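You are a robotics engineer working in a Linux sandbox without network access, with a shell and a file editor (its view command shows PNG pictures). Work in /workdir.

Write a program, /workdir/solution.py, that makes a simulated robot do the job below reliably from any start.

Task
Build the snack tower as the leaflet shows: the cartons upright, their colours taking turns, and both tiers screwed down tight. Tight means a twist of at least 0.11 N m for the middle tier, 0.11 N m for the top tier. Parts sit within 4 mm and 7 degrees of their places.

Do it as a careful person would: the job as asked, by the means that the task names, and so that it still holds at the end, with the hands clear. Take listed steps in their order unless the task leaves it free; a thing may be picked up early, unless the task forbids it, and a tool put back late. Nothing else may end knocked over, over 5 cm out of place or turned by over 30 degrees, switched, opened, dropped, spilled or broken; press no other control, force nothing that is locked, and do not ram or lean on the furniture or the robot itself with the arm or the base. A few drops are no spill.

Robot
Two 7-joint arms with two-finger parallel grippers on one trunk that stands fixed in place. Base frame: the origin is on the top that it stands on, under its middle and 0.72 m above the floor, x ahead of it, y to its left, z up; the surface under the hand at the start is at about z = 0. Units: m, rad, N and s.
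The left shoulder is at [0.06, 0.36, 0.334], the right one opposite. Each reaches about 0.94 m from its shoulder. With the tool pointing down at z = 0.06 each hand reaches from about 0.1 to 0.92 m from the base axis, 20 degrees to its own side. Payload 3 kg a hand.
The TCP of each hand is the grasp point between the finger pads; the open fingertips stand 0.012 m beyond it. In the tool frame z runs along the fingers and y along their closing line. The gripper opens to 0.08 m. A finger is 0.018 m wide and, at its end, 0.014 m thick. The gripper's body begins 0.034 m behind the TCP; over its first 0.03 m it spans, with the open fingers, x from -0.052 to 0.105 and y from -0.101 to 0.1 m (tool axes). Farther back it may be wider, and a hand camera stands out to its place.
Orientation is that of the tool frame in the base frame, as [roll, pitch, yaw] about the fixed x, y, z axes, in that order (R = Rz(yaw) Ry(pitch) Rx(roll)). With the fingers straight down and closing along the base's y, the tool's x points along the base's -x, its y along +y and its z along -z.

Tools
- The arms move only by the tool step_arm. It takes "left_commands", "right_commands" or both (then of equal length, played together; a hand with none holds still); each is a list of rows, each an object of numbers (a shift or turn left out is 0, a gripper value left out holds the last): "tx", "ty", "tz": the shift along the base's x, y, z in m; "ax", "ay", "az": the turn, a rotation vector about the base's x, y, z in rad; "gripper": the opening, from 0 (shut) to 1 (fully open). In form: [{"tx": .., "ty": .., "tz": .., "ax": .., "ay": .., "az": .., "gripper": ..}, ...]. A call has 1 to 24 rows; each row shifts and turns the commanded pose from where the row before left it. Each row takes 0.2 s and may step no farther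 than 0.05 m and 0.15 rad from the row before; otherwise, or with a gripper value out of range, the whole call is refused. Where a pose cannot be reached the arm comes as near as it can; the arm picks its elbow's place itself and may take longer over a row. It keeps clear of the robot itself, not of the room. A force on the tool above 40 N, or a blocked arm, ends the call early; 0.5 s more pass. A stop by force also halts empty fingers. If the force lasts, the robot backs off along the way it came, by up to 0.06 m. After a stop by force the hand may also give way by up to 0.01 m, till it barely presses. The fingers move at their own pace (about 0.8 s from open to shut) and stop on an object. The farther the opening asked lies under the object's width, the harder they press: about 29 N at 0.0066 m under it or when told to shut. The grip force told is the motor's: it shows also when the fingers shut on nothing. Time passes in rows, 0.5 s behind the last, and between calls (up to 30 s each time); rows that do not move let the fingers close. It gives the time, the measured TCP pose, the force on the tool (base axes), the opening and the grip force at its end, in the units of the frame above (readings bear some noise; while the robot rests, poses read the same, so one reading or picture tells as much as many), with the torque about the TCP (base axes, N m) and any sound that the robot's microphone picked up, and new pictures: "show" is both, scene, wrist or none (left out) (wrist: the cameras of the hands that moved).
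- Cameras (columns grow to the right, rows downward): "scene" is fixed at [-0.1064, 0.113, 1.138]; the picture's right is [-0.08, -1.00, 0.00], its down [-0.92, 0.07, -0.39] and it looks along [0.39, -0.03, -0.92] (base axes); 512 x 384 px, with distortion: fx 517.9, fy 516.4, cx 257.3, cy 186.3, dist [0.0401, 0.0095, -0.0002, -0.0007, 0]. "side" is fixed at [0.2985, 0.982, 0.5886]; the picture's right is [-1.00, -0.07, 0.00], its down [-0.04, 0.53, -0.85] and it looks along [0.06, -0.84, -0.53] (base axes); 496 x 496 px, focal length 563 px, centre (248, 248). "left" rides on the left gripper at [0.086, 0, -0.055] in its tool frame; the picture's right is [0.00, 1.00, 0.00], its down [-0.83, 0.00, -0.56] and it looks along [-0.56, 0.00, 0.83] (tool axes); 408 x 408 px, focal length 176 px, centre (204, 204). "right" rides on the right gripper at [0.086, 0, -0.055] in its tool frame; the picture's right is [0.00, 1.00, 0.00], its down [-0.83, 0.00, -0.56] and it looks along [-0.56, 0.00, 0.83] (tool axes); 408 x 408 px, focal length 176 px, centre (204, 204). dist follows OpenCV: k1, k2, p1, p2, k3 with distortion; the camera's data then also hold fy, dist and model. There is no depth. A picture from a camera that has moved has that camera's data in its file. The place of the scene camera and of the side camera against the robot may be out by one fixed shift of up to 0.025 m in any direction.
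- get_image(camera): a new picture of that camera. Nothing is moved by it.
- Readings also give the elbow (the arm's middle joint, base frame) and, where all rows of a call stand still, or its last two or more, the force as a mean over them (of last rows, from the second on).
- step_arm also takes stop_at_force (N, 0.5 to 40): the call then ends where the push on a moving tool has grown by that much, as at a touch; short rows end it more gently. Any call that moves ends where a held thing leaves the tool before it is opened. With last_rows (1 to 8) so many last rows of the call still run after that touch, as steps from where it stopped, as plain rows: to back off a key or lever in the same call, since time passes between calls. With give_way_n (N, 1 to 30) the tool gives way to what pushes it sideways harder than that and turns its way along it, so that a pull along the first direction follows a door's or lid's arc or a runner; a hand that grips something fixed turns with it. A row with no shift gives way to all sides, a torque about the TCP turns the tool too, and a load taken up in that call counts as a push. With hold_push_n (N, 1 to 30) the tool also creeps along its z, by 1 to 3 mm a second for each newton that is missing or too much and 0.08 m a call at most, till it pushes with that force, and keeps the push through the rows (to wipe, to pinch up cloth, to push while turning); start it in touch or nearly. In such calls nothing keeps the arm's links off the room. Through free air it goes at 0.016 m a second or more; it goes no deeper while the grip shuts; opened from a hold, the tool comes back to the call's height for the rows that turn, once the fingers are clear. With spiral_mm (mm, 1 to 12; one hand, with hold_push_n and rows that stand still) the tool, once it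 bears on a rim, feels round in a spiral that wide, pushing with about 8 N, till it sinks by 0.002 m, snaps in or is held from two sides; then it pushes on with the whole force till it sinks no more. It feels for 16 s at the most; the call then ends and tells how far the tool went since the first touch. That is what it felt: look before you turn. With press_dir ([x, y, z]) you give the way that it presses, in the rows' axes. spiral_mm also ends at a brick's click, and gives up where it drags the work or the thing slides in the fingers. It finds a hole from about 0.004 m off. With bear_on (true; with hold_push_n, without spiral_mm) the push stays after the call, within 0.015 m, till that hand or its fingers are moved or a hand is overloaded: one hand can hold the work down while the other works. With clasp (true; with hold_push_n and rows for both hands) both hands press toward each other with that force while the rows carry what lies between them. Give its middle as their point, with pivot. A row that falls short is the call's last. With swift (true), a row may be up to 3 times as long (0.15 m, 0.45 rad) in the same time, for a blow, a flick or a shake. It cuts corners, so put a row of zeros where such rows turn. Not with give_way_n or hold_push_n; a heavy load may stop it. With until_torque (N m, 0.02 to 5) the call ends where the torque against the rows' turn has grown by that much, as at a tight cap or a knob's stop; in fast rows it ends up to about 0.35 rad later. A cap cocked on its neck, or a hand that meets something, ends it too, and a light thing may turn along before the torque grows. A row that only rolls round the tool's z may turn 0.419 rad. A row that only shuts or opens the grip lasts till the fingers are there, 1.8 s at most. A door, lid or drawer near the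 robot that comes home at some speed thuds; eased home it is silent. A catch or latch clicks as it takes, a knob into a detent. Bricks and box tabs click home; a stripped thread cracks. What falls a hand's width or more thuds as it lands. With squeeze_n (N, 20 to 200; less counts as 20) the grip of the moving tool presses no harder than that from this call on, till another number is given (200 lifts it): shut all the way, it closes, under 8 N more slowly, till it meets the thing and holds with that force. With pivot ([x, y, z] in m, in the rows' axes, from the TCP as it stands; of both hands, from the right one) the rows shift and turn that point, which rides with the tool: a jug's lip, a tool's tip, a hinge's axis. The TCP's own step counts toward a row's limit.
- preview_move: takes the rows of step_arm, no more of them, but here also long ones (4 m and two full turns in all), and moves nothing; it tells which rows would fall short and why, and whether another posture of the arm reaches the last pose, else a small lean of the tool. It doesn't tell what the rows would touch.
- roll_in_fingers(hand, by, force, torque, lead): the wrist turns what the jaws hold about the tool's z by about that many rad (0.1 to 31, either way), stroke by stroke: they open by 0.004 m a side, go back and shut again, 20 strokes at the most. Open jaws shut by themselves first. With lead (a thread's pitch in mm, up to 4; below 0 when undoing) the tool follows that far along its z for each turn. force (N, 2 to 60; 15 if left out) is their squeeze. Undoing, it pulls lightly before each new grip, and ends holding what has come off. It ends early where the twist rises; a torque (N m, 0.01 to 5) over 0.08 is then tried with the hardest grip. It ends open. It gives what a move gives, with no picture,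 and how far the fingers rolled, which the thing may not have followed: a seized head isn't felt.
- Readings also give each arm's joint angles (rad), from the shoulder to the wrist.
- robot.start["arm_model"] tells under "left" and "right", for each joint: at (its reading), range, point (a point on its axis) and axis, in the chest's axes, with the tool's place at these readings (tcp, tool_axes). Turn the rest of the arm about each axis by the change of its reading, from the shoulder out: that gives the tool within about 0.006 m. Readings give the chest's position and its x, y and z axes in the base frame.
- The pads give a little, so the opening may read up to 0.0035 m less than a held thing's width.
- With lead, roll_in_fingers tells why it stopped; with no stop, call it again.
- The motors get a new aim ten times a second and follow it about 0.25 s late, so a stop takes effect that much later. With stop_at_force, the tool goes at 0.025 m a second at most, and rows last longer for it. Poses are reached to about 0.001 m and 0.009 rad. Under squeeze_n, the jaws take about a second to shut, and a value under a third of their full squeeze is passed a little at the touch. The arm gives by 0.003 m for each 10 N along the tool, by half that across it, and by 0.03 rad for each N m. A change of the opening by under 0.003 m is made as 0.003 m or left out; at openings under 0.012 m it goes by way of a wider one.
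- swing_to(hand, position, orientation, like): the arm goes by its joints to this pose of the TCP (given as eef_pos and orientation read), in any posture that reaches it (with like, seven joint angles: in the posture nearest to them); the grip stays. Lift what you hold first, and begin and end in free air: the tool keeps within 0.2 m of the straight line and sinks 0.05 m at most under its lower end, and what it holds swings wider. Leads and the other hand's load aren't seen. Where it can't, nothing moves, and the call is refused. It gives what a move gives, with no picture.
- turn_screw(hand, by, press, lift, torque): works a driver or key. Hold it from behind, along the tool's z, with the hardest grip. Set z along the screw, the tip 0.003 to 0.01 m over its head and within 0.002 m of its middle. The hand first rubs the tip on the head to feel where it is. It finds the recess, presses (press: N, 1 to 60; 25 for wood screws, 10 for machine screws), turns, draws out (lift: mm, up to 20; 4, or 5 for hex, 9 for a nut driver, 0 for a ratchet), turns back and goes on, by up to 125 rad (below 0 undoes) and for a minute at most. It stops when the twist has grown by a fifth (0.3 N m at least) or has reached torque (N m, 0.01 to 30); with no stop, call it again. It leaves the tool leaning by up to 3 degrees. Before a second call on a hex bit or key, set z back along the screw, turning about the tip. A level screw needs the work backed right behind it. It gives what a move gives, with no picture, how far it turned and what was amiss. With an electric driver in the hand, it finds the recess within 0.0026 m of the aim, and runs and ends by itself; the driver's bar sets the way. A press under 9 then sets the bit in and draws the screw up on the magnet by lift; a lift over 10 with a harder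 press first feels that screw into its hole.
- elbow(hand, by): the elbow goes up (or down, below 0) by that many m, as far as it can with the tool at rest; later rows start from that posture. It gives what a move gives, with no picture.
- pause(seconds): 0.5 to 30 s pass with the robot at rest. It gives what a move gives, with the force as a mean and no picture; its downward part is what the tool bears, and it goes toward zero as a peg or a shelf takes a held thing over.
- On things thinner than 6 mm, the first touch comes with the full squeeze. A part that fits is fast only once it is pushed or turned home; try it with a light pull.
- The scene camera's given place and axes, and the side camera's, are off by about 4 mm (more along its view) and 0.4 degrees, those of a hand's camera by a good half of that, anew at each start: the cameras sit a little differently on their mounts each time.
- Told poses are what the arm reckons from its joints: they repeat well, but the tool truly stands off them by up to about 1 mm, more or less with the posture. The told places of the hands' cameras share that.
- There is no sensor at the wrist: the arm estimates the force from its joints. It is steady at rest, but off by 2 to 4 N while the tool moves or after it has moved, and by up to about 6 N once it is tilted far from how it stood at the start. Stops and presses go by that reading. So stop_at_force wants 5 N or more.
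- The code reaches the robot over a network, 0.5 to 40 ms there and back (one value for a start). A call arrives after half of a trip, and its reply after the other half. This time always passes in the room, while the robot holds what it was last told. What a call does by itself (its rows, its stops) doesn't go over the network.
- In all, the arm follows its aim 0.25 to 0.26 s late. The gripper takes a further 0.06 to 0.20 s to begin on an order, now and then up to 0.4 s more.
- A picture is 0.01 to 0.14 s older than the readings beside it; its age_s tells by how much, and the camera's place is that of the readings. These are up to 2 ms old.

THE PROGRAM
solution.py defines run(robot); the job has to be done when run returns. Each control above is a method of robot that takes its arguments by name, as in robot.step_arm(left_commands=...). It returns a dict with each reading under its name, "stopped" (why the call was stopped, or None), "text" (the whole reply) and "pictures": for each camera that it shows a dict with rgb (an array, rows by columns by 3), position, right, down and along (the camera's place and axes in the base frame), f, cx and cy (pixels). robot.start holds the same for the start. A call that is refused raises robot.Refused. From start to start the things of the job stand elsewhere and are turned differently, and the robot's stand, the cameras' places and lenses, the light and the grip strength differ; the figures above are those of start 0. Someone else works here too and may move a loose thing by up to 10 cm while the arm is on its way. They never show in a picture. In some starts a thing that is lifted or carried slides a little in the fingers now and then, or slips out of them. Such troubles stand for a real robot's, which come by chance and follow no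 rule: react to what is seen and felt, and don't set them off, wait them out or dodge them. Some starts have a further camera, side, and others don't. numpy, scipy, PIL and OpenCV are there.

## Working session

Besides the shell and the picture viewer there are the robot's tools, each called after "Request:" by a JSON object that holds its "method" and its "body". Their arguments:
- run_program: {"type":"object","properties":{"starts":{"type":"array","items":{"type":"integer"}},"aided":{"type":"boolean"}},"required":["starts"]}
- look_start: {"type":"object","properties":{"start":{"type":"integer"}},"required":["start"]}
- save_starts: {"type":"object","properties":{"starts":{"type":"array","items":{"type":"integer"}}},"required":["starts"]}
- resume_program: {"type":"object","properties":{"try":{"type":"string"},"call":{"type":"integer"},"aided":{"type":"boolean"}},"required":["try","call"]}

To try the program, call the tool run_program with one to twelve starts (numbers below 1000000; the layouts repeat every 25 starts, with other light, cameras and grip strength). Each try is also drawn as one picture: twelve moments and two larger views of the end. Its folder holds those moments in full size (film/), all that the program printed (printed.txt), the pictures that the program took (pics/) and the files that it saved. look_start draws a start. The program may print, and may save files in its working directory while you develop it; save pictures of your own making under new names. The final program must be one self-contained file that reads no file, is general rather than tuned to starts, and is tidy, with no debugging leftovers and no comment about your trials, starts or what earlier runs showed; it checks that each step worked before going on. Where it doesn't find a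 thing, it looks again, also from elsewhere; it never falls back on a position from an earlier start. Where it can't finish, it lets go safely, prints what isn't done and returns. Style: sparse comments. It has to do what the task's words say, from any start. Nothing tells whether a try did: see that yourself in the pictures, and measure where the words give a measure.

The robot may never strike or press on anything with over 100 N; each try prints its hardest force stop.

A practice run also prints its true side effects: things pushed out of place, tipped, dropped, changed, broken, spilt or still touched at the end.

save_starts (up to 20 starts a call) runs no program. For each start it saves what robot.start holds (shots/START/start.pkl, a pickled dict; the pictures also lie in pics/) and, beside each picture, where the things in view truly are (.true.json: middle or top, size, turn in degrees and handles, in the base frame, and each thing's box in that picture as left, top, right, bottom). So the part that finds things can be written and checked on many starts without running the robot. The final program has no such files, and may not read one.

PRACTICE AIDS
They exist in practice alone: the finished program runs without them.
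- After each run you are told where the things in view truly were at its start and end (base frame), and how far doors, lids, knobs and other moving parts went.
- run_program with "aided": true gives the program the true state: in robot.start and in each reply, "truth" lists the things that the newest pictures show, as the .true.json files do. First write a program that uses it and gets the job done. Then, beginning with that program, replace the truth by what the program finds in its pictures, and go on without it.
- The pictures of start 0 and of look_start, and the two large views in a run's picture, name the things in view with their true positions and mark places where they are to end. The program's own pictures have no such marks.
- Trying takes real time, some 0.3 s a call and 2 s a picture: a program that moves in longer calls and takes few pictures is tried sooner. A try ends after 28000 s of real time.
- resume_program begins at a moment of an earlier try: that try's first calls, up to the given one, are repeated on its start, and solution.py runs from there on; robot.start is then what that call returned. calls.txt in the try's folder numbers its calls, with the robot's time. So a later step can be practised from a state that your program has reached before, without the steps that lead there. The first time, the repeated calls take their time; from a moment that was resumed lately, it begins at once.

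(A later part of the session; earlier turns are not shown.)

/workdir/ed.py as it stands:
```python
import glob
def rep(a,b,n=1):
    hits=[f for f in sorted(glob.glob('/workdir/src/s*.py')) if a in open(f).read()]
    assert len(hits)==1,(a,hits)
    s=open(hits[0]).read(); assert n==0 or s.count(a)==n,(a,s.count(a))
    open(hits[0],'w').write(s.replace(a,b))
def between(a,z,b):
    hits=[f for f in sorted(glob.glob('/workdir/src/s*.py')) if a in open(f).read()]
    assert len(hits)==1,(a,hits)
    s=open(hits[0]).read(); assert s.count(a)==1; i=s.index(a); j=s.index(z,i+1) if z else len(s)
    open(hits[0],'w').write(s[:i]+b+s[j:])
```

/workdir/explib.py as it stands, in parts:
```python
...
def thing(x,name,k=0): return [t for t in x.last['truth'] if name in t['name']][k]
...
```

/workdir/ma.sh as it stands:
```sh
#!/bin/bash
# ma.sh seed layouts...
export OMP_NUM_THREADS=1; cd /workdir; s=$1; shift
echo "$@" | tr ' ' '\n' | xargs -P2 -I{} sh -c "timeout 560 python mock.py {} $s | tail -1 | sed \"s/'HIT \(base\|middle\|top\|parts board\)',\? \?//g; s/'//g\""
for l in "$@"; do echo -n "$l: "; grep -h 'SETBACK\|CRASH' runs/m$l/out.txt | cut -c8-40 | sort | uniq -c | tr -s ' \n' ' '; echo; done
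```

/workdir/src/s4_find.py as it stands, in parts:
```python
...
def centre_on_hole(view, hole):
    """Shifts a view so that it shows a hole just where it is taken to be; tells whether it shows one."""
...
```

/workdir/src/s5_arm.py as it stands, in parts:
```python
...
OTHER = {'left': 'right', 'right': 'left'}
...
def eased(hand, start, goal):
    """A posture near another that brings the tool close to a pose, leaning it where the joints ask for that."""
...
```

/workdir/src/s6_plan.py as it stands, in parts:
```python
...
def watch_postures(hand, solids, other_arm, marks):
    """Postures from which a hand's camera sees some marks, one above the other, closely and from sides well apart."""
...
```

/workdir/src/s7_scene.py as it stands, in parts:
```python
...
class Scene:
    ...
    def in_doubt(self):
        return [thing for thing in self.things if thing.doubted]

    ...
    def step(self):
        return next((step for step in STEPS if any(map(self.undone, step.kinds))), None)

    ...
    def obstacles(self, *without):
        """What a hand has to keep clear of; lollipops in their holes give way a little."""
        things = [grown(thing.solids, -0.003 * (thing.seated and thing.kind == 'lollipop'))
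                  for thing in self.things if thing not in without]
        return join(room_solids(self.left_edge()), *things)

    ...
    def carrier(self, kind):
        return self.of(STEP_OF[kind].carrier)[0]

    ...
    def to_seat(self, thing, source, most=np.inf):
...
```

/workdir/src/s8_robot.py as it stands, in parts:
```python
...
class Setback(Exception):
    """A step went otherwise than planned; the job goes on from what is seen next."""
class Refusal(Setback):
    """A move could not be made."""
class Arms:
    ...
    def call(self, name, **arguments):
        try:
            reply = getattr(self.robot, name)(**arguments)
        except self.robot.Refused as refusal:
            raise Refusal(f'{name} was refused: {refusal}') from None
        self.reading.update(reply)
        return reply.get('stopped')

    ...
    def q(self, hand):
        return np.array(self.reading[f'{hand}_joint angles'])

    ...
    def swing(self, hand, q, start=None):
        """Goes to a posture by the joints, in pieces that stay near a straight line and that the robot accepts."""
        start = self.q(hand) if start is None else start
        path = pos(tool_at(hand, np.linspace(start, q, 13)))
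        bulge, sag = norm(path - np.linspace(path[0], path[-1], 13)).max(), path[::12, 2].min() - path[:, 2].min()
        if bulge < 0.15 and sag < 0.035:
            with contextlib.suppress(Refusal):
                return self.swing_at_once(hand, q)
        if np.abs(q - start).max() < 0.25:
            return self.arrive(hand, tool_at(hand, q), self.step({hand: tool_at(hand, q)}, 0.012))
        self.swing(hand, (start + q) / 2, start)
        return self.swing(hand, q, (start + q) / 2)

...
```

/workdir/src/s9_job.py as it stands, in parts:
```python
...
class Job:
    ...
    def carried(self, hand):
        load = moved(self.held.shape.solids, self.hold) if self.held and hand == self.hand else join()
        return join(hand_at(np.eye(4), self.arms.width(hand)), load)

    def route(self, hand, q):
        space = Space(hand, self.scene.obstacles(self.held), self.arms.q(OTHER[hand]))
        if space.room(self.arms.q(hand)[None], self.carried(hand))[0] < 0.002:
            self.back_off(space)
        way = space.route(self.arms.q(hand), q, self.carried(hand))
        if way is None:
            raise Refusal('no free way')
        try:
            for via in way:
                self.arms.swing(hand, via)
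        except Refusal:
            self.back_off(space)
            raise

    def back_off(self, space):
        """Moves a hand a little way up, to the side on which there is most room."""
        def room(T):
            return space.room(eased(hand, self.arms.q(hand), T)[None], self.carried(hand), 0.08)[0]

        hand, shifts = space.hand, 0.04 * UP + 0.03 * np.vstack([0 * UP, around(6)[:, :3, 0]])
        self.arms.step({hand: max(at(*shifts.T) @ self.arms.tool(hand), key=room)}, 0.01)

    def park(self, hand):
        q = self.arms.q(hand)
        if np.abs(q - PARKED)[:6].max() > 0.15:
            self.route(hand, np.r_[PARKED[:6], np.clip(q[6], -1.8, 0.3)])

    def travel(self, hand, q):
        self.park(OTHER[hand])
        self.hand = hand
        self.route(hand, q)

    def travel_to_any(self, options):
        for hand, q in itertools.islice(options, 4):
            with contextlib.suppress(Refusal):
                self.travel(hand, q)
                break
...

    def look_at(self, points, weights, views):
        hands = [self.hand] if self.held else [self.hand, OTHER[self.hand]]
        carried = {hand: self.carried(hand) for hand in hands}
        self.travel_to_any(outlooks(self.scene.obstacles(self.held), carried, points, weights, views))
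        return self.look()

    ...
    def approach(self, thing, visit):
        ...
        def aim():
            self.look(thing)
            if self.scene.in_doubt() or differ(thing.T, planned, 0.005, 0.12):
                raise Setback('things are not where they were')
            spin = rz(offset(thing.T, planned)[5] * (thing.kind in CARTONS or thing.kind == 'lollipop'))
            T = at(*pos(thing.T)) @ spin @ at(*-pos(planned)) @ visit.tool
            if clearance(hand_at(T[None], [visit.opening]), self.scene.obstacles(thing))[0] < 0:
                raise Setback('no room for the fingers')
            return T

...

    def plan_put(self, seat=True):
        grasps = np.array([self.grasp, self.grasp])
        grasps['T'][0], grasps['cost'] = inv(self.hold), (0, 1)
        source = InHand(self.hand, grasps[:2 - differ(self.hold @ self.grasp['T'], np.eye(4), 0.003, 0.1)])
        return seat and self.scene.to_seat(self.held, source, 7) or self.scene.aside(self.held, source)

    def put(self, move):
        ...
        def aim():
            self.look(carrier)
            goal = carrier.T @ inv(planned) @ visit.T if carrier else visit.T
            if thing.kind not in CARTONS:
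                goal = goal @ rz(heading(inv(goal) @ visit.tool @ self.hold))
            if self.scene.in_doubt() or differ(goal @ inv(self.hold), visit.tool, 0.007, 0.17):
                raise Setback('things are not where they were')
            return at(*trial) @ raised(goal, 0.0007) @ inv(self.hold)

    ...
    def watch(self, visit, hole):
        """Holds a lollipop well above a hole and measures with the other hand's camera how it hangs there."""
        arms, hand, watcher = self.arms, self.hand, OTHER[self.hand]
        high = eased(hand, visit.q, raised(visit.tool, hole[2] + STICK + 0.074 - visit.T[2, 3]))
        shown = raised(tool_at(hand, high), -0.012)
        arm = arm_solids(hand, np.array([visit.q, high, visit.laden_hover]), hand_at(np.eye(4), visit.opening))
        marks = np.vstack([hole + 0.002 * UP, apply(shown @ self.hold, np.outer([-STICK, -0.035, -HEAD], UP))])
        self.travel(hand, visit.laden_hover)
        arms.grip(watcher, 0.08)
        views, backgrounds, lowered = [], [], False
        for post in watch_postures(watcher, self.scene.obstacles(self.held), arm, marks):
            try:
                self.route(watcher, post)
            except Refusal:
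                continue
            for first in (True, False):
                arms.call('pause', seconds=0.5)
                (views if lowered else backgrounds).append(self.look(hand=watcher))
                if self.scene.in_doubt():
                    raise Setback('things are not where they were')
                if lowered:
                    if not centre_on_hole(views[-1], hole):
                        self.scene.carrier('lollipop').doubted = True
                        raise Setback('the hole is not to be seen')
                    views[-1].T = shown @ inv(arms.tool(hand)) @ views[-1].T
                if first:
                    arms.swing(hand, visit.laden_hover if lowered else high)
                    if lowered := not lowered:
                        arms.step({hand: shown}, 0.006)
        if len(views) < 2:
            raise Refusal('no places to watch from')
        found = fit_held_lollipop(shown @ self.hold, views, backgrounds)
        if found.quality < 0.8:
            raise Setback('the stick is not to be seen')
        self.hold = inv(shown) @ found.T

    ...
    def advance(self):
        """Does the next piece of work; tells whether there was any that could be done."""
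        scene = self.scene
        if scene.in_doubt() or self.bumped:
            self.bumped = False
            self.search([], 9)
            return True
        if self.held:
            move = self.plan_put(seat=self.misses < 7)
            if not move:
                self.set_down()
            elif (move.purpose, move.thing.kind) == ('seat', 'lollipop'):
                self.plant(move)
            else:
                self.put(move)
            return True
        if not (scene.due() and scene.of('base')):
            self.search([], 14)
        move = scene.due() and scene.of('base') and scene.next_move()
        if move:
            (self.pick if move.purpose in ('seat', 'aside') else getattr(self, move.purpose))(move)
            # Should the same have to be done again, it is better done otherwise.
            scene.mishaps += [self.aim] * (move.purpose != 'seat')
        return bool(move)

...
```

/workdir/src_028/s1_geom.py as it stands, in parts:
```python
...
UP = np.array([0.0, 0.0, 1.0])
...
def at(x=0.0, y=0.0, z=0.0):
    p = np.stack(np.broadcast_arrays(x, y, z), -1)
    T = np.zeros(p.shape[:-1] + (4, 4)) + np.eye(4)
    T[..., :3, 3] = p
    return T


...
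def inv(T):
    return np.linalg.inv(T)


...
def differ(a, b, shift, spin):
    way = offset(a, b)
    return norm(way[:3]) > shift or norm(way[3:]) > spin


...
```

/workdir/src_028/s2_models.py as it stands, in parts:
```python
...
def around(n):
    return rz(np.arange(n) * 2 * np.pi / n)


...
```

```bash
cd /workdir && export OMP_NUM_THREADS=1 && python - <<'E'
from ed import *
rep('''        way = space.route(self.arms.q(hand), q, self.carried(hand))
        if way is None:
            raise Refusal('no free way')
        try:
            for via in way:
''','''        way = space.route(self.arms.q(hand), q, self.carried(hand))
        try:
            if way is None:
                raise Refusal('no free way')
            for via in way:
''')
between('''    def back_off(self, space):''','''    def park(self''','''    def back_off(self, space):
        """Moves a hand a little way up, to the side on which there is most room, if that leaves it any."""
        def room(T):
            return space.room(eased(hand, self.arms.q(hand), T)[None], self.carried(hand), 0.08)[0]

        hand, shifts = space.hand, 0.04 * UP + 0.03 * np.vstack([0 * UP, around(6)[:, :3, 0]])
        tool = self.arms.tool(hand)
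        goal = max(at(*shifts.T) @ tool, key=room)
        if room(goal) > min(room(tool), 0.01) and goal[2, 3] < 0.55:
            self.arms.step({hand: goal}, 0.005, stop_at_force=20)

''')
rep('''        self.park(OTHER[hand])
        self.hand = hand
        self.route(hand, q)
''','''        try:
            self.park(OTHER[hand])
        except Refusal:
            self.park(hand)
            self.park(OTHER[hand])
        self.hand = hand
        self.route(hand, q)
''')
between('''        views, backgrounds, lowered = [], [], False''','''        if len(views) < 2:''','''        views, backgrounds = [], []
        for post in watch_postures(watcher, self.scene.obstacles(self.held), arm, marks):
            if views:
                arms.swing(hand, visit.laden_hover)
            try:
                self.route(watcher, post)
            except Refusal:
                continue
            backgrounds.append(look())
            arms.swing(hand, high)
            arms.step({hand: shown}, 0.006)
            views.append(view := look())
            if not centre_on_hole(view, hole):
                self.scene.carrier('lollipop').doubted = True
                raise Setback('the hole is not to be seen')
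            view.T = shown @ inv(arms.tool(hand)) @ view.T
''')
rep('''how it hangs there."""
        arms, hand, watcher''','''how it hangs there."""
        def look():
            arms.call('pause', seconds=0.5)
            seen = self.look(hand=watcher)
            self.expect_no_change()
            return seen

        arms, hand, watcher''')
rep('''    def look_at(self, points''','''    def expect_no_change(self, changed=False):
        if changed or self.scene.in_doubt():
            raise Setback('things are not where they were')

    def look_at(self, points''')
rep('''            if self.scene.in_doubt() or differ(thing.T, planned, 0.005, 0.12):
                raise Setback('things are not where they were')
''','''            self.expect_no_change(differ(thing.T, planned, 0.005, 0.12))
''')
rep('''            if self.scene.in_doubt() or differ(goal @ inv(self.hold), visit.tool, 0.007, 0.17):
                raise Setback('things are not where they were')
''','''            self.expect_no_change(differ(goal @ inv(self.hold), visit.tool, 0.007, 0.17))
''')
rep('''        if self.scene.in_doubt():
            raise Setback('things are not where they were')
''','''        self.expect_no_change()
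''')
E
timeout 570 ./ma.sh 0 53 12
```

```text
12 0 left: [] turned [19, 19] calls 509 setbacks 7 aside 2 push 0 [HIT holder, HIT lollipop] 70s
53 0 left: [] turned [19, 19] calls 764 setbacks 2 aside 4 push 0 [HIT holder, ] 120s
53:  1 no places to watch from 1 the hole is not to be seen 
12:  1 it hangs otherwise than thought 2 no places to watch from 3 the hole is not to be seen 1 things are not where they were 
```

```bash
cd /workdir && grep -n '' runs/m12/out.txt | awk '/MOVE .* lollipop/{c++} c>=1' | grep -v 'paus' | cut -c1-170 | head -150
```

```text
443:MOVE seat lollipop[ 0.224 -0.378  0.011] lean 82 -> [0.341 0.102 0.266] lean 0 left cost 4.3 w21 tilt 10/91 [0.2s] real 43
444:   405 294 swin r dq 0.00 e(0.0 0.0 0.0) q[ 0.  -0.4  0.   2.4  0.   1.2  0.3] z383.9 w49.0 
445:   406 295 swin r dq 0.00 e(0.0 0.0 0.0) q[ 0.  -0.6  0.   1.8  0.   1.6  0.3] z686.0 w49.0 
446:   407 296 swin l dq 0.00 e(0.0 -0.0 0.0) q[ 0.5  0.1  0.1  1.6 -0.   1.3 -1.6] z496.4 w26.0 
447:   408 297 swin l dq 0.00 e(0.0 0.0 0.0) q[ 1.1  0.8  0.3  1.3 -0.   1.  -1.3] z160.0 w26.0 
448:   409 298 step l n1 g37.4 e(0.0 0.0 0.0|0.0 0.0 0.0) F[0, 0, 0] Tz 0 z160.0 w37.4 
449:  look v113 0.1s lollipop q0.95 d(-0.5 -0.1 -0.4|0.1 -0.6 0.0) err(-0.1 -0.0 0.2) tilt 82.1/82;
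450:   411 299 step l n24 by(-13.5 -7.3 -114.2|0.0 0.1 0.0) e(-0.0 0.0 0.0|-0.0 -0.0 0.0) F[0, 0, 0] Tz 0 z45.8 w37.4 
451:   412 300 step l n1 by(-0.6 -0.3 -4.8|0.0 0.0 0.0) e(-0.0 0.0 0.0|-0.0 -0.0 0.0) F[0, 0, 0] Tz 0 z41.0 w37.4 
452:  look v114 0.1s lollipop q0.96 d(-0.1 -0.0 0.0|-0.0 0.2 0.0) err(-0.1 -0.0 0.1) tilt 81.9/82;
453:   414 301 step l n11 by(-3.8 -2.2 -24.6|0.0 0.0 0.0) e(-0.0 0.0 0.0|-0.0 -0.0 0.0) F[0, 0, 0] Tz 0 z16.4 w37.4 
454:   415 302 step l n1 g0.0 e(0.0 0.0 0.0|0.0 0.0 0.0) F[0, 0, 0] Tz 0 z16.4 w19.7 
455:MOCK HIT holder
456:MOCK HIT holder
457:   416 303 step l n3 by(0.0 0.0 26.0|0.0 0.0 0.0) e(-0.0 0.0 0.0|-0.0 -0.0 0.0) F[0, 0, 0] Tz 0 z42.4 w19.7 
458:   417 304 swin l dq 0.00 e(0.0 0.0 0.0) q[ 1.1  0.8  0.3  1.3 -0.   1.  -1.3] z161.4 w19.7 
459:  look v115 0.1s hold q0.96 (-0.0 -0.0 0.0|-0.0 -0.0 0.0) err(3.2 -9.7 0.2) tilt 81.6/81;
460: PUT seat lollipop[ 0.237 -0.37   0.156] lean 82 -> [0.341 0.102 0.266] lean 0 left cost 3.2 w21 tilt 91 [0.0s]
461:   419 305 swin l dq 0.00 e(-0.0 0.0 0.0) q[ 1.   0.5  0.3  1.9  0.   0.8 -1.4] z161.4 w19.7 
462:   420 306 swin l dq 0.00 e(-0.0 0.0 0.0) q[ 1.3 -0.2  0.   2.5 -1.2  1.9 -3.5] z395.4 w19.7 
463:   421 307 step r n1 g80.0 e(0.0 0.0 0.0|0.0 0.0 0.0) F[0, 0, 0] Tz 0 z686.0 w80.0 
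464:   422 308 swin r dq 0.00 e(0.0 0.0 0.0) q[ 0.4  0.2  0.   2.2  1.2  1.6 -0.7] z303.7 w80.0 
466:  look v116 0.1s hold q0.96 (-0.0 -0.0 0.0|-0.0 -0.0 0.0) err(-6.2 7.8 -2.4) tilt 3.9/25;
467:   425 310 swin l dq 0.00 e(-0.0 0.0 0.0) q[ 1.3 -0.1  0.1  2.5 -1.2  1.9 -3.4] z352.8 w19.7 
468:   426 311 step l n3 by(0.0 0.0 -12.0|0.0 0.0 0.0) e(-0.0 0.0 0.0|0.0 0.0 -0.0) F[0, 0, 0] Tz 0 z340.8 w19.7 
470:  look v117 0.1s hold q0.96 (-0.0 -0.0 0.0|-0.0 -0.0 0.0) err(-6.2 7.9 -1.8) tilt 0.5/22;
471:   429 313 swin l dq 0.00 e(-0.0 0.0 0.0) q[ 1.3 -0.2  0.   2.5 -1.2  1.9 -3.5] z395.4 w19.7 
472:   430 314 swin r dq 0.00 e(0.0 0.0 0.0) q[ 0.5  0.3  0.1  1.6  0.8  1.9 -1. ] z395.7 w80.0 
473:   431 315 swin r dq 0.00 e(0.0 0.0 0.0) q[ 0.7  0.6  0.1  1.2  0.4  2.  -1.4] z360.6 w80.0 
475:  look v118 0.1s hold q0.96 (-0.0 -0.0 0.0|-0.0 -0.0 0.0) err(-6.2 7.8 -2.4) tilt 3.9/25;
476:   434 317 swin l dq 0.00 e(-0.0 0.0 0.0) q[ 1.3 -0.1  0.1  2.5 -1.2  1.9 -3.4] z352.8 w19.7 
477:   435 318 step l n3 by(0.0 0.0 -12.0|0.0 0.0 0.0) e(-0.0 0.0 0.0|0.0 0.0 -0.0) F[0, 0, 0] Tz 0 z340.8 w19.7 
479:  look v119 0.1s hold q0.96 (-0.0 -0.0 0.0|-0.0 -0.0 0.0) err(-6.2 7.9 -1.8) tilt 0.5/22;
480:   438 320 swin l dq 0.00 e(-0.0 0.0 0.0) q[ 1.3 -0.2  0.   2.5 -1.2  1.9 -3.5] z395.4 w19.7 
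481:   439 321 step r n10 by(15.0 -26.0 40.0|0.0 0.0 0.0) e(-0.0 -0.0 -0.0|0.0 -0.0 -0.0) F[0, 0, 0] Tz 0 z400.6 w80.0 
482:   440 322 swin r dq 0.00 e(0.0 -0.0 0.0) q[ 0.4  0.4  0.2  1.5  0.3  2.1 -2.6] z357.2 w80.0 
483:   441 323 swin r dq 0.00 e(0.0 -0.0 0.0) q[ 0.5  0.8  0.5  1.   0.3  2.2 -3.3] z326.9 w80.0 
485:  look v120 0.1s hold q0.96 (-0.0 -0.0 0.0|-0.0 -0.0 0.0) err(-6.2 7.8 -2.4) tilt 3.9/25;
486:   444 325 swin l dq 0.00 e(-0.0 0.0 0.0) q[ 1.3 -0.1  0.1  2.5 -1.2  1.9 -3.4] z352.8 w19.7 
487:   445 326 step l n3 by(0.0 0.0 -12.0|0.0 0.0 0.0) e(-0.0 0.0 0.0|0.0 0.0 -0.0) F[0, 0, 0] Tz 0 z340.8 w19.7 
489:  look v121 0.1s hold q0.96 (-0.0 -0.0 0.0|-0.0 -0.0 0.0) err(-6.2 7.9 -1.8) tilt 0.5/22;
490:  stick [117, 119, 121, 116, 118, 120] d(0.6 -0.9 -3.0|-17.4 -14.3 0.2) q1.91 tip(16.5 -20.3 2.2) shifts ['(-1.0 -0.0 0.2)', '(-0.0 0.4 0.3)', '(0.1 -0.1 0.2)'] err(1
491:SETBACK it hangs otherwise than thought
492: PUT seat lollipop[0.342 0.101 0.337] lean 23 -> [0.341 0.102 0.266] lean 0 left cost 4.2 w21 tilt 91 [0.0s]
493:   448 328 swin r dq 0.00 e(0.0 0.0 0.0) q[ 0.  -0.6  0.   1.8  0.   1.6 -1.8] z686.0 w80.0 
494:   449 329 swin l dq 0.00 e(-0.0 0.0 0.0) q[ 1.3 -0.4  0.   2.4  0.   1.2 -3.4] z383.9 w19.7 
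495:   450 330 swin l dq 0.00 e(-0.0 0.0 0.0) q[ 0.6  0.3  0.9  2.3 -0.7  2.1 -3.4] z255.1 w19.7 
496:   451 331 swin l dq 0.00 e(-0.0 0.0 0.0) q[-0.1  1.   1.7  2.2 -1.3  2.9 -3.5] z398.7 w19.7 
497:   452 332 swin r dq 0.00 e(0.0 -0.0 0.0) q[ 0.5  0.4 -0.2  2.4  1.6  1.8 -0.4] z225.6 w80.0 
499:  look v122 0.2s hold q0.96 (3.2 0.2 -0.2|-0.6 -0.3 -22.5) err(0.5 -0.2 -3.0) tilt 2.6/1;
500:   455 334 swin l dq 0.00 e(-0.0 0.0 0.0) q[-0.1  0.9  1.6  2.3 -1.3  2.8 -3.5] z355.8 w19.7 
501:   456 335 step l n3 by(0.0 0.0 -12.0|0.0 0.0 0.0) e(-0.0 0.0 -0.0|-0.0 -0.0 0.0) F[0, 0, 0] Tz 0 z343.8 w19.7 
503:  look v123 0.2s hold q0.96 (3.2 0.2 -0.2|-0.6 -0.3 -22.5) err(0.5 -0.2 -3.0) tilt 1.5/0;
504:SETBACK the hole is not to be seen
505:   459 337 swin r dq 0.00 e(0.0 0.0 0.0) q[ 0.  -0.6  0.   1.8  0.   1.6 -0.4] z686.0 w80.0 
506:   460 338 swin l dq 0.00 e(-0.0 0.0 0.0) q[-0.1  1.   1.7  2.2 -1.3  2.9 -3.5] z403.6 w19.7 
507:   461 339 swin l dq 0.00 e(-0.0 0.0 0.0) q[ 0.3 -0.   0.8  2.2 -0.5  2.1 -1.3] z345.5 w19.7 
508:   462 340 swin l dq 0.00 e(-0.0 0.0 0.0) q[ 0.5 -0.1  0.4  2.3 -0.1  1.6  0. ] z291.5 w19.7 
509:   463 341 swin l dq 0.00 e(-0.0 0.0 0.0) q[ 0.7 -0.2 -0.   2.3  0.2  1.1  1.4] z329.4 w19.7 
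510:  look v124 0.2s hold q0.96 (3.2 0.2 -0.2|-0.6 -0.3 -22.5) err(-1.8 -2.5 0.5) tilt 100.7/101;
511: PUT seat lollipop[0.397 0.034 0.325] lean 101 -> [0.341 0.102 0.266] lean 0 left cost 5.2 w21 tilt 91 [0.0s]
512:   465 342 swin l dq 0.00 e(0.0 0.0 0.0) q[ 0.5 -0.1  0.4  2.3 -0.2  1.6  0. ] z291.9 w19.7 
513:   466 343 swin l dq 0.00 e(0.0 0.0 0.0) q[ 0.3  0.   0.9  2.2 -0.5  2.2 -1.4] z355.5 w19.7 
514:   467 344 swin l dq 0.00 e(0.0 0.0 0.0) q[-0.1  1.   1.7  2.2 -1.3  2.9 -3.5] z398.7 w19.7 
515:   468 345 swin r dq 0.00 e(0.0 -0.0 0.0) q[ 0.5  0.4 -0.2  2.4  1.6  1.8 -0.4] z225.6 w80.0 
517:  look v125 0.2s hold q0.96 (3.2 0.2 -0.2|-0.6 -0.3 -22.5) err(0.5 -0.2 -3.0) tilt 2.6/1;
518:   471 347 swin l dq 0.00 e(0.0 0.0 0.0) q[-0.1  0.9  1.6  2.3 -1.3  2.8 -3.5] z355.8 w19.7 
519:   472 348 step l n3 by(0.0 0.0 -12.0|0.0 0.0 -0.0) e(-0.0 0.0 -0.0|-0.0 -0.0 0.0) F[0, 0, 0] Tz 0 z343.8 w19.7 
521:  look v126 0.2s hold q0.96 (3.2 0.2 -0.2|-0.6 -0.3 -22.5) err(0.5 -0.2 -3.0) tilt 1.5/0;
522:SETBACK the hole is not to be seen
523:   475 350 swin r dq 0.00 e(0.0 0.0 0.0) q[ 0.  -0.6  0.   1.8  0.   1.6 -0.4] z686.0 w80.0 
524:   476 351 swin l dq 0.00 e(0.0 0.0 0.0) q[-0.1  1.   1.7  2.2 -1.3  2.9 -3.5] z403.6 w19.7 
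525:   477 352 swin l dq 0.00 e(0.0 0.0 0.0) q[ 0.3 -0.   0.8  2.2 -0.5  2.1 -1.3] z345.5 w19.7 
526:   478 353 swin l dq 0.00 e(0.0 0.0 0.0) q[ 0.5 -0.1  0.4  2.3 -0.1  1.6  0. ] z291.5 w19.7 
527:   479 354 swin l dq 0.00 e(0.0 0.0 0.0) q[ 0.7 -0.2 -0.   2.3  0.2  1.1  1.4] z329.4 w19.7 
528:  look v127 0.2s hold q0.96 (3.2 0.2 -0.2|-0.6 -0.3 -22.5) err(-1.8 -2.5 0.5) tilt 100.7/101;
529: PUT seat lollipop[0.397 0.034 0.325] lean 101 -> [0.341 0.102 0.266] lean 0 left cost 5.3 w21 tilt 91 [0.0s]
530:   481 355 swin l dq 0.00 e(0.0 0.0 0.0) q[ 0.4  0.4  0.7  1.8 -0.6  2.6 -3.4] z399.0 w19.7 
531:SETBACK no places to watch from
532: PUT seat lollipop[0.397 0.034 0.325] lean 101 -> [0.36  0.115 0.266] lean 0 left cost 5.8 w21 tilt 91 [0.0s]
533:   482 356 swin l dq 0.00 e(0.0 0.0 0.0) q[ 0.6  0.5  0.   1.5  0.1  2.7 -3.1] z399.0 w19.7 
534:SETBACK no places to watch from
535: PUT seat lollipop[0.397 0.034 0.325] lean 101 -> [0.341 0.102 0.266] lean 0 left cost 6.2 w21 tilt 91 [0.0s]
536:   483 357 swin l dq 0.00 e(0.0 0.0 0.0) q[ 0.2  0.6  1.   1.9 -0.7  2.9 -3.4] z390.0 w19.7 
537:   484 358 swin l dq 0.00 e(0.0 0.0 0.0) q[-0.1  1.   1.7  2.2 -1.3  2.9 -3.5] z398.7 w19.7 
538:   485 359 swin r dq 0.00 e(0.0 -0.0 0.0) q[ 0.5  0.4 -0.2  2.4  1.6  1.8 -0.4] z225.6 w80.0 
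540:  look v128 0.2s hold q0.96 (3.2 0.2 -0.2|-0.6 -0.3 -22.5) err(0.5 -0.2 -3.0) tilt 2.6/1;
541:   488 361 swin l dq 0.00 e(0.0 0.0 0.0) q[-0.1  0.9  1.6  2.3 -1.3  2.8 -3.5] z355.8 w19.7 
542:   489 362 step l n3 by(0.0 0.0 -12.0|0.0 0.0 -0.0) e(-0.0 0.0 -0.0|-0.0 -0.0 0.0) F[0, 0, 0] Tz 0 z343.8 w19.7 
544:  look v129 0.2s hold q0.96 (3.2 0.2 -0.2|-0.6 -0.3 -22.5) err(0.5 -0.2 -3.0) tilt 1.5/0;
545:SETBACK the hole is not to be seen
546:   492 364 swin r dq 0.00 e(0.0 0.0 0.0) q[ 0.  -0.6  0.   1.8  0.   1.6 -0.4] z686.0 w80.0 
547:   493 365 swin l dq 0.00 e(0.0 0.0 0.0) q[-0.1  1.   1.7  2.2 -1.3  2.9 -3.5] z403.6 w19.7 
548:   494 366 swin l dq 0.00 e(0.0 0.0 0.0) q[ 0.3 -0.   0.8  2.2 -0.5  2.1 -1.3] z345.5 w19.7 
549:   495 367 swin l dq 0.00 e(0.0 0.0 0.0) q[ 0.5 -0.1  0.4  2.3 -0.1  1.6  0. ] z291.5 w19.7 
550:   496 368 swin l dq 0.00 e(0.0 0.0 0.0) q[ 0.7 -0.2 -0.   2.3  0.2  1.1  1.4] z329.4 w19.7 
551:  look v130 0.2s hold q0.96 (3.2 0.2 -0.2|-0.6 -0.3 -22.5) err(-1.8 -2.5 0.5) tilt 100.7/101;
552: PUT seat lollipop[0.397 0.034 0.325] lean 101 -> [0.339 0.125 0.266] lean 0 left cost 6.7 w21 tilt 91 [0.0s]
553:   498 369 swin l dq 0.00 e(0.0 0.0 0.0) q[ 0.7 -0.3 -0.   2.2  0.2  1.2  1.4] z389.3 w19.7 
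554:   499 370 swin l dq 0.00 e(0.0 0.0 0.0) q[-0.4  0.4  1.1  2.3 -0.9  0.4  1.3] z176.0 w19.7 
555:   500 371 swin l dq 0.00 e(0.0 0.0 0.0) q[-1.6  1.2  2.2  2.4 -2.  -0.4  1.2] z638.3 w19.7 
556:   501 372 swin l dq 0.00 e(0.0 0.0 0.0) q[-1.5  1.4  1.5  2.8 -2.2 -0.3  0.7] z398.9 w19.7 
557:   502 373 swin r dq 0.00 e(0.0 -0.0 0.0) q[-0.  -0.7  0.3  2.4  1.2  1.2 -0.5] z572.4 w80.0 
558:   503 374 swin r dq 0.00 e(0.0 -0.0 0.0) q[-0.  -0.5  1.1  2.6  2.5  0.4 -0.4] z303.0 w80.0 
560:  look v131 0.2s hold q0.96 (3.2 0.2 -0.2|-0.6 -0.3 -22.5) err(-0.4 -0.2 -3.0) tilt 1.4/2;
561:   506 376 swin l dq 0.00 e(0.0 0.0 0.0) q[-1.5  1.4  1.4  2.8 -2.3 -0.3  0.6] z355.9 w19.7 
562:   507 377 step l n3 by(0.0 0.0 -12.0|0.0 0.0 -0.0) e(-0.0 -0.0 -0.0|-0.0 0.0 0.0) F[0, 0, 0] Tz 0 z343.9 w19.7 
564:  look v132 0.2s hold q0.96 (3.2 0.2 -0.2|-0.6 -0.3 -22.5) err(-0.4 -0.2 -3.0) tilt 1.2/2;
565:   510 379 swin l dq 0.00 e(0.0 0.0 0.0) q[-1.5  1.4  1.5  2.8 -2.2 -0.3  0.7] z398.9 w19.7 
566:   511 380 swin r dq 0.00 e(0.0 0.0 0.0) q[ 0.3 -0.5  0.3  2.7  1.7  1.  -0.4] z380.3 w80.0 
567:   512 381 swin r dq 0.00 e(0.0 0.0 0.0) q[ 0.6  0.1  0.   2.2  1.3  1.1 -0.5] z303.0 w80.0 
569:  look v133 0.2s hold q0.96 (3.2 0.2 -0.2|-0.6 -0.3 -22.5) err(-0.4 -0.2 -3.0) tilt 1.4/2;
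570:   515 383 swin l dq 0.00 e(0.0 0.0 0.0) q[-1.5  1.4  1.4  2.8 -2.3 -0.3  0.6] z355.9 w19.7 
571:   516 384 step l n3 by(0.0 0.0 -12.0|0.0 0.0 -0.0) e(-0.0 -0.0 -0.0|-0.0 0.0 0.0) F[0, 0, 0] Tz 0 z343.9 w19.7 
573:  look v134 0.2s hold q0.96 (3.2 0.2 -0.2|-0.6 -0.3 -22.5) err(-0.4 -0.2 -3.0) tilt 1.2/2;
574:   519 386 swin l dq 0.00 e(0.0 0.0 0.0) q[-1.5  1.4  1.5  2.8 -2.2 -0.3  0.7] z398.9 w19.7 
575:   520 387 swin r dq 0.00 e(0.0 0.0 0.0) q[0.3 0.4 0.3 2.  0.9 1.6 1.5] z260.4 w80.0 
577:  look v135 0.2s hold q0.96 (3.2 0.2 -0.2|-0.6 -0.3 -22.5) err(-0.4 -0.2 -3.0) tilt 1.4/2;
578:   523 389 swin l dq 0.00 e(0.0 0.0 0.0) q[-1.5  1.4  1.4  2.8 -2.3 -0.3  0.6] z355.9 w19.7 
579:   524 390 step l n3 by(0.0 0.0 -12.0|0.0 0.0 -0.0) e(-0.0 -0.0 -0.0|-0.0 0.0 0.0) F[0, 0, 0] Tz 0 z343.9 w19.7 
581:  look v136 0.1s hold q0.96 (3.2 0.2 -0.2|-0.6 -0.3 -22.5) err(-0.4 -0.2 -3.0) tilt 1.2/2;
582:  stick [132, 134, 136, 131, 133, 135] d(0.7 -0.1 -0.4|1.1 -0.4 0.0) q2.71 tip(1.2 1.1 -0.4) shifts ['(0.4 0.3 0.9)', '(0.2 0.2 0.5)', '(-0.0 0.6 0.0)'] err(0.5 0.2 -
583:   527 392 step l n7 by(-0.7 0.4 -34.5|0.0 0.9 -0.3) e(-0.0 -0.0 -0.0|-0.0 -0.0 0.0) F[0, 0, 0] Tz 0 z309.4 w19.7 
584:   528 393 step l n4 by(0.0 0.0 -19.0|0.0 0.0 -0.0) e(-0.0 -0.0 -0.0|-0.0 -0.0 0.0) F[0, 0, 0] Tz 0 z290.4 w19.7 
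585:   529 394 step l n1 by(0.0 0.0 -3.0|0.0 0.0 -0.0) e(-0.0 -0.0 -0.0|-0.0 0.0 0.0) F[0, 0, 0] Tz 0 z287.4 w19.7 
586:   530 395 step l n1 by(0.0 0.0 -2.0|0.0 -0.0 -0.0) e(-0.0 -0.0 -0.0|-0.0 -0.0 -0.0) F[0, 0, 0] Tz 0 z285.4 w19.7 
587:   531 396 step l n8 by(0.0 0.0 -16.0|0.0 0.0 0.0) e(-0.0 -0.0 -0.0|-0.0 0.0 0.0) F[0, 0, 0] Tz 0 z269.4 w19.7 
588:MOCK HIT top
589:   532 397 step l n1 g26.4 e(0.0 0.0 0.0|0.0 0.0 0.0) F[0, 0, 0] Tz 0 z269.4 w26.4 
590:   533 398 step l n3 by(-3.6 24.7 -0.7|0.0 0.0 0.0) e(-0.0 0.0 0.0|0.0 0.0 0.0) F[0, 0, 0] Tz 0 z268.7 w26.4 
591:   534 399 swin l dq 0.00 e(0.0 0.0 0.0) q[-1.6  1.4  1.4  2.8 -2.4 -0.4  0.7] z358.6 w26.4 
592:  look v137 0.2s lollipop q0.69 d(-1.0 0.2 0.2|0.0 -0.0 -0.0) err(-0.6 0.2 -0.5) tilt 0.0/0;
593: SEATED lollipop (-1.0 0.2 0.2|0.0 0.0 0.0)
594:MOVE aside lollipop[ 0.167 -0.315  0.012] lean 84 -> [ 0.417 -0.141  0.022] lean 82 left cost 4.7 w4 tilt 20/22 [0.7s] real 58
595:   536 400 swin r dq 0.00 e(0.0 0.0 0.0) q[ 0.  -0.6  0.   1.8  0.   1.6  0.3] z686.0 w80.0 
596:   537 401 swin l dq 0.00 e(0.0 0.0 0.0) q[-0.8  1.   1.7  2.5 -0.9  0.5 -0.1] z309.3 w26.4 
597:   538 402 swin l dq 0.00 e(0.0 0.0 0.0) q[ 0.1  0.8  1.   2.2 -0.4  0.4 -0.4] z104.4 w26.4 
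598:   539 403 swin l dq 0.00 e(0.0 0.0 0.0) q[ 1.   0.6  0.4  2.   0.1  0.3 -0.8] z123.5 w26.4 
599:  look v138 0.1s lollipop q0.96 d(0.7 0.1 1.7|-1.7 1.6 0.7) err(-0.1 -0.0 0.0) tilt 82.1/82;
600:   541 404 step l n18 by(0.4 0.6 -88.2|0.3 0.2 0.6) e(-0.0 0.0 0.0|-0.0 0.0 0.0) F[0, 0, 0] Tz 0 z35.3 w26.4 
601:  look v139 0.1s lollipop q0.97 d(0.1 -0.0 0.1|-0.1 0.1 0.1) err(-0.0 -0.0 0.0) tilt 81.9/82;
602:   543 405 step l n8 by(-2.0 -4.7 -14.0|0.0 -0.0 0.1) e(-0.0 0.0 0.0|-0.0 -0.0 -0.0) F[0, 0, 0] Tz 0 z21.3 w26.4 
603:   544 406 step l n1 g0.0 e(0.0 0.0 0.0|0.0 0.0 0.0) F[0, 0, 0] Tz 0 z21.3 w3.0 
604:   545 407 step l n3 by(0.0 0.0 26.0|0.0 0.0 0.0) e(-0.0 0.0 0.0|-0.0 0.0 0.0) F[0, 0, 0] Tz 0 z47.3 w3.0 
605:   546 408 swin l dq 0.00 e(0.0 0.0 -0.0) q[ 1.   0.5  0.3  2.   0.1  0.4 -0.8] z135.4 w3.0 
606:  look v140 0.1s hold q0.97 (-0.0 0.0 0.0|-0.0 -0.0 0.0) err(-1.6 1.1 1.1) tilt 84.3/81;
607: PUT aside lollipop[ 0.167 -0.315  0.128] lean 84 -> [ 0.417 -0.141  0.022] lean 82 left cost 3.4 w4 tilt 22 [0.4s]
608:   548 409 swin l dq 0.00 e(0.0 0.0 0.0) q[ 1.1  0.3 -0.1  2.3 -0.7  0.3  1.4] z143.6 w3.0 
609:  look v141 0.1s hold q0.97 (-0.0 0.0 0.0|-0.0 -0.0 0.0) err(-0.8 -1.7 1.2) tilt 80.5/78;
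610:   550 410 step l n18 by(0.1 0.0 -89.2|0.8 1.5 -0.2) e(-0.0 0.0 -0.0|-0.0 -0.0 0.0) F[0, 0, 0] Tz 0 z54.4 w3.0 
```

```bash
cd /workdir && grep -n 'def centre_on_hole' -A32 src/s4_find.py; grep -n 'def fit_held_lollipop' -A45 src/s4_find.py
```

```text
314:def centre_on_hole(view, hole):
315-    """Shifts a view so that it shows a hole just where it is taken to be; tells whether it shows one."""
316-    shifts = np.stack(mesh(*[np.arange(-0.006, 0.0061, 0.00025)] * 2, [0]), 1) @ axes(view.T).T
317-    inner, outer = (mean_tone([view], 'brown', hole + shifts[:, None] + radius * around(12)[:, :3, 0]) for radius in (0.002, 0.0053))
318-    contrast = inner.mean(1) - outer.mean(1) - outer.std(1)
319-    view.T = at(*-shifts[contrast.argmax()]) @ view.T
320-    return contrast.max() > 0.15
321-
322-
323-def lollipop_evidence(poses, view, background):
324-    """How plainly a view shows a pale stick that isn't in its background, and a wrapper, at each of some poses."""
325-    def sample(image, aside, z):
326-        points = pos(poses)[:, None] + side[:, None] * np.reshape(aside, (-1, 1)) + poses[:, None, :3, 2] * z[:, None]
327-        return lookup(image, view.project(points)[0])
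328-
329-    def ridge(image):
330-        left, a, b, right = (sample(image, aside, np.linspace(-0.025, 0.002 - STICK, 24)).reshape(-1, 6, 4, 3).mean(2)
331-                             for aside in (-0.0031, -0.0009, 0.0009, 0.0031))
332-        return np.sqrt(np.maximum(dot(a - left, b - right), 0)), a.mean(2)
333-
334-    side, now = unit(cross(poses[:, :3, 2], pos(poses - view.T))), np.log(view.rgb + 30)
335-    (plain, _), (new, _), pale = ridge(now), ridge(now - np.log(background.rgb + 30)), ridge(view.rgb)[1] > 50
336-    orange = np.clip(np.log(view.rgb + 10) @ np.float32(TONES['orange']) / 2 - 0.2, 0, 1)
337-    inner, outer = (sum(sample(orange, sense * r, z).mean(1) for sense in (1, -1))
338-                    for r, z in ((WRAPPER[:, :2] + way * WRAPPER[:, 2:]).T for way in (-1, 1)))
339-    return (np.log1p(np.minimum(new, 2 * plain) / 0.03) * pale).mean(1), inner - 1.5 * outer
340-
341-
342-def fit_held_lollipop(T, views, backgrounds):
343-    """Its pose near a guess, from views of it and views of the same place without it."""
344-    def scores(poses):
345-        unlikely = 0.15 * np.log1p((lean(inv(T) @ poses) / (4 * DEG)) ** 2) + 0.3 * np.log1p((norm(pos(poses - T)) / 0.003) ** 2)
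346-        return sum(sum(lollipop_evidence(poses, *pair)) for pair in zip(views, backgrounds)) - unlikely
342:def fit_held_lollipop(T, views, backgrounds):
343-    """Its pose near a guess, from views of it and views of the same place without it."""
344-    def scores(poses):
345-        unlikely = 0.15 * np.log1p((lean(inv(T) @ poses) / (4 * DEG)) ** 2) + 0.3 * np.log1p((norm(pos(poses - T)) / 0.003) ** 2)
346-        return sum(sum(lollipop_evidence(poses, *pair)) for pair in zip(views, backgrounds)) - unlikely
347-
348-    steps, random = np.arange(-50, 51, 1.5) * DEG, np.random.default_rng(0)
349-    poses = (T @ rx(steps)[:, None] @ ry(steps)).reshape(-1, 4, 4)
350-    for spread, keep in ((0.0025, 40), (0.0015, 20), (0.0008, 10), (0.0004, 5), (0.0002, 2)):
351-        best = poses[np.argsort(-scores(poses))[:keep]]
352-        x, y, z, a, b = random.normal(0, spread, (5, 3000 // keep, 1))
353-        near = best @ at(x / 2, y / 2, z - 0.045) @ rx(a / 0.04) @ ry(b / 0.04) @ at(z=0.045)
354-        poses = np.concatenate([best, near.reshape(-1, 4, 4)])
355-    best = poses[scores(poses).argmax()]
356-    return Thing('lollipop', best, np.mean([lollipop_evidence(best[None], *pair)[0] for pair in zip(views, backgrounds)]))
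357-
358-
359-def print_evidence(carton, views, others):
360-    """Positive where the pale disc of the print lies toward the carton's -z, as on an upright one."""
361-    size, total = CARTONS[carton.kind], 0.0
362-    for view in views:
363-        toward = (pos(view.T) - pos(carton.T)) @ axes(carton.T)
364-        spots = np.stack(mesh([-0.2, 0, 0.2], [np.sign(toward[1]) / 2], [0.11, 0.16, 0.21, 0.26]), 1) * size
365-        spots = apply(carton.T, np.vstack([spots, spots * (1, 1, -1)]))
366-        shown = (view.shows(view.project(spots)[0]) & ~hidden(view, spots, others)).reshape(2, -1).all(0)
367-        upper, lower = mean_tone([view], carton.kind, spots).reshape(2, -1)
368-        total += (np.clip(upper - lower, -1, 1) * shown).mean() * max(abs(unit(toward)[1]) - 0.12, 0) * 0.25 / norm(toward)
369-    return total
```

```bash
cd /workdir && export OMP_NUM_THREADS=1 && python - <<'E'
from ed import *
between('''        views, backgrounds = [], []''','''        found = fit_held_lollipop''','''        views, backgrounds = [], []
        for post in watch_postures(watcher, self.scene.obstacles(self.held), arm, marks):
            arms.swing(hand, visit.laden_hover)
            try:
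                self.route(watcher, post)
            except Refusal:
                continue
            background = look()
            arms.swing(hand, high)
            arms.step({hand: shown}, 0.006)
            if centre_on_hole(view := look(), hole):
                view.T = shown @ inv(arms.tool(hand)) @ view.T
                views, backgrounds = views + [view], backgrounds + [background]
        if len(views) < 2:
            self.scene.carrier('lollipop').doubted = True
            raise Refusal('the hole is not seen from two sides')
''')
rep('''        start = self.q(hand) if start is None else start
''','''        start = self.q(hand) if start is None else start
        if np.abs(q - self.q(hand)).max() < 0.004:
            return None
''')
rep('''    def plan_put(self, seat=True):''','''    def plan_put(self):''')
rep('''        return seat and self.scene.to_seat(self.held, source, 7) or''','''        return self.scene.to_seat(self.held, source, 7 - self.misses ** 2 / 7) or''')
rep('''self.plan_put(seat=self.misses < 7)''','''self.plan_put()''')
E
timeout 570 ./ma.sh 0 12 10
```

```text
12 0 left: [] turned [19, 19] calls 493 setbacks 4 aside 2 push 0 [HIT holder, HIT lollipop] 70s
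10 0 left: [] turned [19, 19] calls 545 setbacks 1 aside 9 push 0 [] 92s
12:  2 it hangs otherwise than thought 2 things are not where they were 
10:  1 it hangs otherwise than thought 
```

```bash
cd /workdir && grep 'MOVE\|PUT aside\|SETBACK' runs/m10/out.txt | cut -c1-170; grep -B3 -A1 'HIT lollipop' runs/m12/out.txt | cut -c1-150 | head -40
```

```text
MOVE seat teal[0.379 0.019 0.021] lean 76 -> [ 0.345 -0.121  0.064] lean 0 right cost 1.0 w48 tilt 26/50 [0.3s] real 19
MOVE seat red[0.436 0.334 0.052] lean 0 -> [ 0.238 -0.062  0.064] lean 0 left cost 0.1 w22 tilt 0/0 [0.5s] real 21
MOVE seat teal[0.333 0.133 0.052] lean 0 -> [ 0.291 -0.03   0.064] lean 0 right cost 0.1 w22 tilt 0/0 [0.2s] real 22
MOVE seat red[0.34  0.207 0.052] lean 0 -> [ 0.344 -0.06   0.064] lean 0 right cost 0.2 w22 tilt 0/0 [0.1s] real 24
MOVE aside teal[0.243 0.025 0.023] lean 79 -> [0.34  0.141 0.019] lean 90 right cost 4.0 w48 tilt 15/0 [2.6s] real 28
 PUT aside teal[0.243 0.025 0.139] lean 79 -> [0.34  0.141 0.019] lean 90 right cost 4.1 w48 tilt 0 [2.0s]
MOVE aside teal[0.34  0.141 0.019] lean 90 -> [0.34  0.141 0.052] lean 0 left cost 1.6 w48 tilt 40/50 [0.6s] real 32
 PUT aside teal[0.341 0.141 0.135] lean 91 -> [0.34  0.141 0.052] lean 0 left cost 1.0 w48 tilt 50 [0.1s]
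MOVE seat teal[0.34  0.141 0.052] lean 0 -> [ 0.239 -0.123  0.064] lean 0 left cost 0.1 w22 tilt 10/10 [0.1s] real 33
MOVE aside red[0.535 0.283 0.024] lean 90 -> [0.56  0.361 0.024] lean 90 left cost 3.4 w22 tilt 0/0 [0.4s] real 35
 PUT aside red[0.535 0.283 0.14 ] lean 89 -> [0.56  0.361 0.024] lean 90 left cost 3.5 w22 tilt 0 [0.2s]
MOVE seat red[0.56  0.361 0.024] lean 90 -> [ 0.293 -0.152  0.064] lean 0 left cost 1.2 w22 tilt 60/30 [0.1s] real 36
MOVE seat hoop[ 0.475 -0.581  0.008] lean 0 -> [ 0.292 -0.091  0.106] lean 0 right cost 0.4 w2 tilt 0/0 [0.1s] real 38
MOVE seat middle[ 0.317 -0.343  0.008] lean 0 -> [ 0.292 -0.091  0.116] lean 0 left cost 0.4 w30 tilt 0/0 [0.0s] real 41
MOVE seat yellow[0.31  0.269 0.036] lean 1 -> [ 0.314 -0.049  0.145] lean 0 right cost 0.3 w38 tilt 11/10 [0.2s] real 43
MOVE aside pink[0.488 0.16  0.008] lean 90 -> [0.38  0.117 0.017] lean 90 left cost 4.0 w38 tilt 0/0 [0.8s] real 46
 PUT aside pink[0.489 0.16  0.124] lean 90 -> [0.38  0.117 0.016] lean 90 left cost 3.2 w38 tilt 0 [0.2s]
MOVE seat pink[0.38  0.117 0.017] lean 89 -> [ 0.334 -0.113  0.145] lean 0 left cost 1.8 w38 tilt 49/40 [0.2s] real 47
MOVE aside pink[0.211 0.366 0.009] lean 89 -> [0.38  0.277 0.017] lean 90 left cost 5.6 w56 tilt 21/20 [2.8s] real 51
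 PUT aside pink[0.255 0.386 0.142] lean 103 -> [0.4   0.307 0.016] lean 90 left cost 3.4 w56 tilt 20 [2.0s]
MOVE aside pink[0.4   0.307 0.017] lean 90 -> [0.4   0.308 0.036] lean 0 left cost 1.7 w38 tilt 30/60 [0.8s] real 56
 PUT aside pink[0.4   0.307 0.133] lean 91 -> [0.4   0.307 0.036] lean 0 left cost 0.8 w38 tilt 60 [0.1s]
MOVE seat pink[0.4   0.308 0.036] lean 1 -> [ 0.249 -0.069  0.145] lean 0 left cost 0.2 w38 tilt 1/0 [0.1s] real 57
MOVE aside yellow[0.203 0.264 0.009] lean 90 -> [0.34  0.186 0.016] lean 90 right cost 4.6 w38 tilt 10/10 [4.6s] real 63
 PUT aside yellow[0.218 0.269 0.153] lean 90 -> [0.3   0.129 0.016] lean 90 right cost 3.3 w38 tilt 10 [4.0s]
MOVE aside yellow[0.3   0.129 0.017] lean 91 -> [0.32  0.142 0.036] lean 0 left cost 1.9 w38 tilt 21/70 [1.3s] real 70
 PUT aside yellow[0.3   0.129 0.133] lean 90 -> [0.32  0.142 0.036] lean 0 left cost 1.0 w38 tilt 69 [0.1s]
MOVE seat yellow[0.32  0.142 0.036] lean 0 -> [ 0.27  -0.134  0.145] lean 0 left cost 0.2 w38 tilt 0/0 [0.1s] real 72
MOVE seat top[ 0.527 -0.327  0.008] lean 0 -> [ 0.292 -0.091  0.182] lean 0 right cost 0.1 w40 tilt 0/0 [0.0s] real 73
MOVE seat lollipop[ 0.35  -0.55   0.018] lean 83 -> [ 0.292 -0.078  0.266] lean 0 right cost 1.6 w21 tilt 10/73 [0.3s] real 75
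MOVE seat lollipop[ 0.425 -0.36   0.018] lean 83 -> [ 0.303 -0.098  0.266] lean 0 right cost 1.7 w21 tilt 10/73 [0.2s] real 79
MOVE aside lollipop[ 0.269 -0.433  0.018] lean 75 -> [ 0.43  -0.399  0.019] lean 82 right cost 5.5 w4 tilt 20/27 [0.6s] real 84
 PUT aside lollipop[ 0.27  -0.435  0.137] lean 64 -> [ 0.43  -0.399  0.019] lean 82 right cost 3.4 w4 tilt 27 [0.4s]
MOVE seat lollipop[ 0.429 -0.4    0.019] lean 80 -> [ 0.28  -0.098  0.266] lean 0 right cost 3.1 w21 tilt 40/49 [0.2s] real 86
SETBACK it hangs otherwise than thought
MOCK HIT holder
MOCK HIT holder
   565 419 step l n13 by(29.8 -3.2 -1.5|0.0 0.0 0.0) e(-0.0 0.0 0.0|-0.0 -0.0 0.0) F[0, 0, 0] Tz 0 z35.1 w0.0 
MOCK HIT lollipop
   566 420 step l n2 by(0.0 0.0 6.0|0.0 0.0 0.0) e(-0.0 0.0 0.0|0.0 0.0 0.0) F[0, 0, 0] Tz 0 z41.1 w0.0 
```

```bash
cd /workdir && timeout 575 ./ma.sh 0 13 17 18 19 20 21
```

```text
13 0 left: [] turned [19, 19] calls 492 setbacks 0 aside 6 push 0 [] 68s
17 0 left: [] turned [19, 19] calls 531 setbacks 2 aside 5 push 0 [HIT holder] 74s
19 0 left: [] turned [19, 19] calls 417 setbacks 0 aside 3 push 0 [] 59s
18 0 left: [] turned [19, 19] calls 489 setbacks 2 aside 5 push 0 [HIT lollipop, ] 79s
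20 0 left: [] turned [19, 19] calls 471 setbacks 3 aside 3 push 0 [HIT lollipop] 68s
21 0 left: [] turned [19, 19] calls 585 setbacks 2 aside 4 push 0 [HIT lollipop, HIT holder, FELL lollipop, HIT hoop, HIT red] 99s
13: 
17:  2 it hangs otherwise than thought 
18:  2 things are not where they were 
19: 
20:  1 it hangs otherwise than thought 2 things are not where they were 
21:  1 it hangs otherwise than thought 1 things are not where they were 
```

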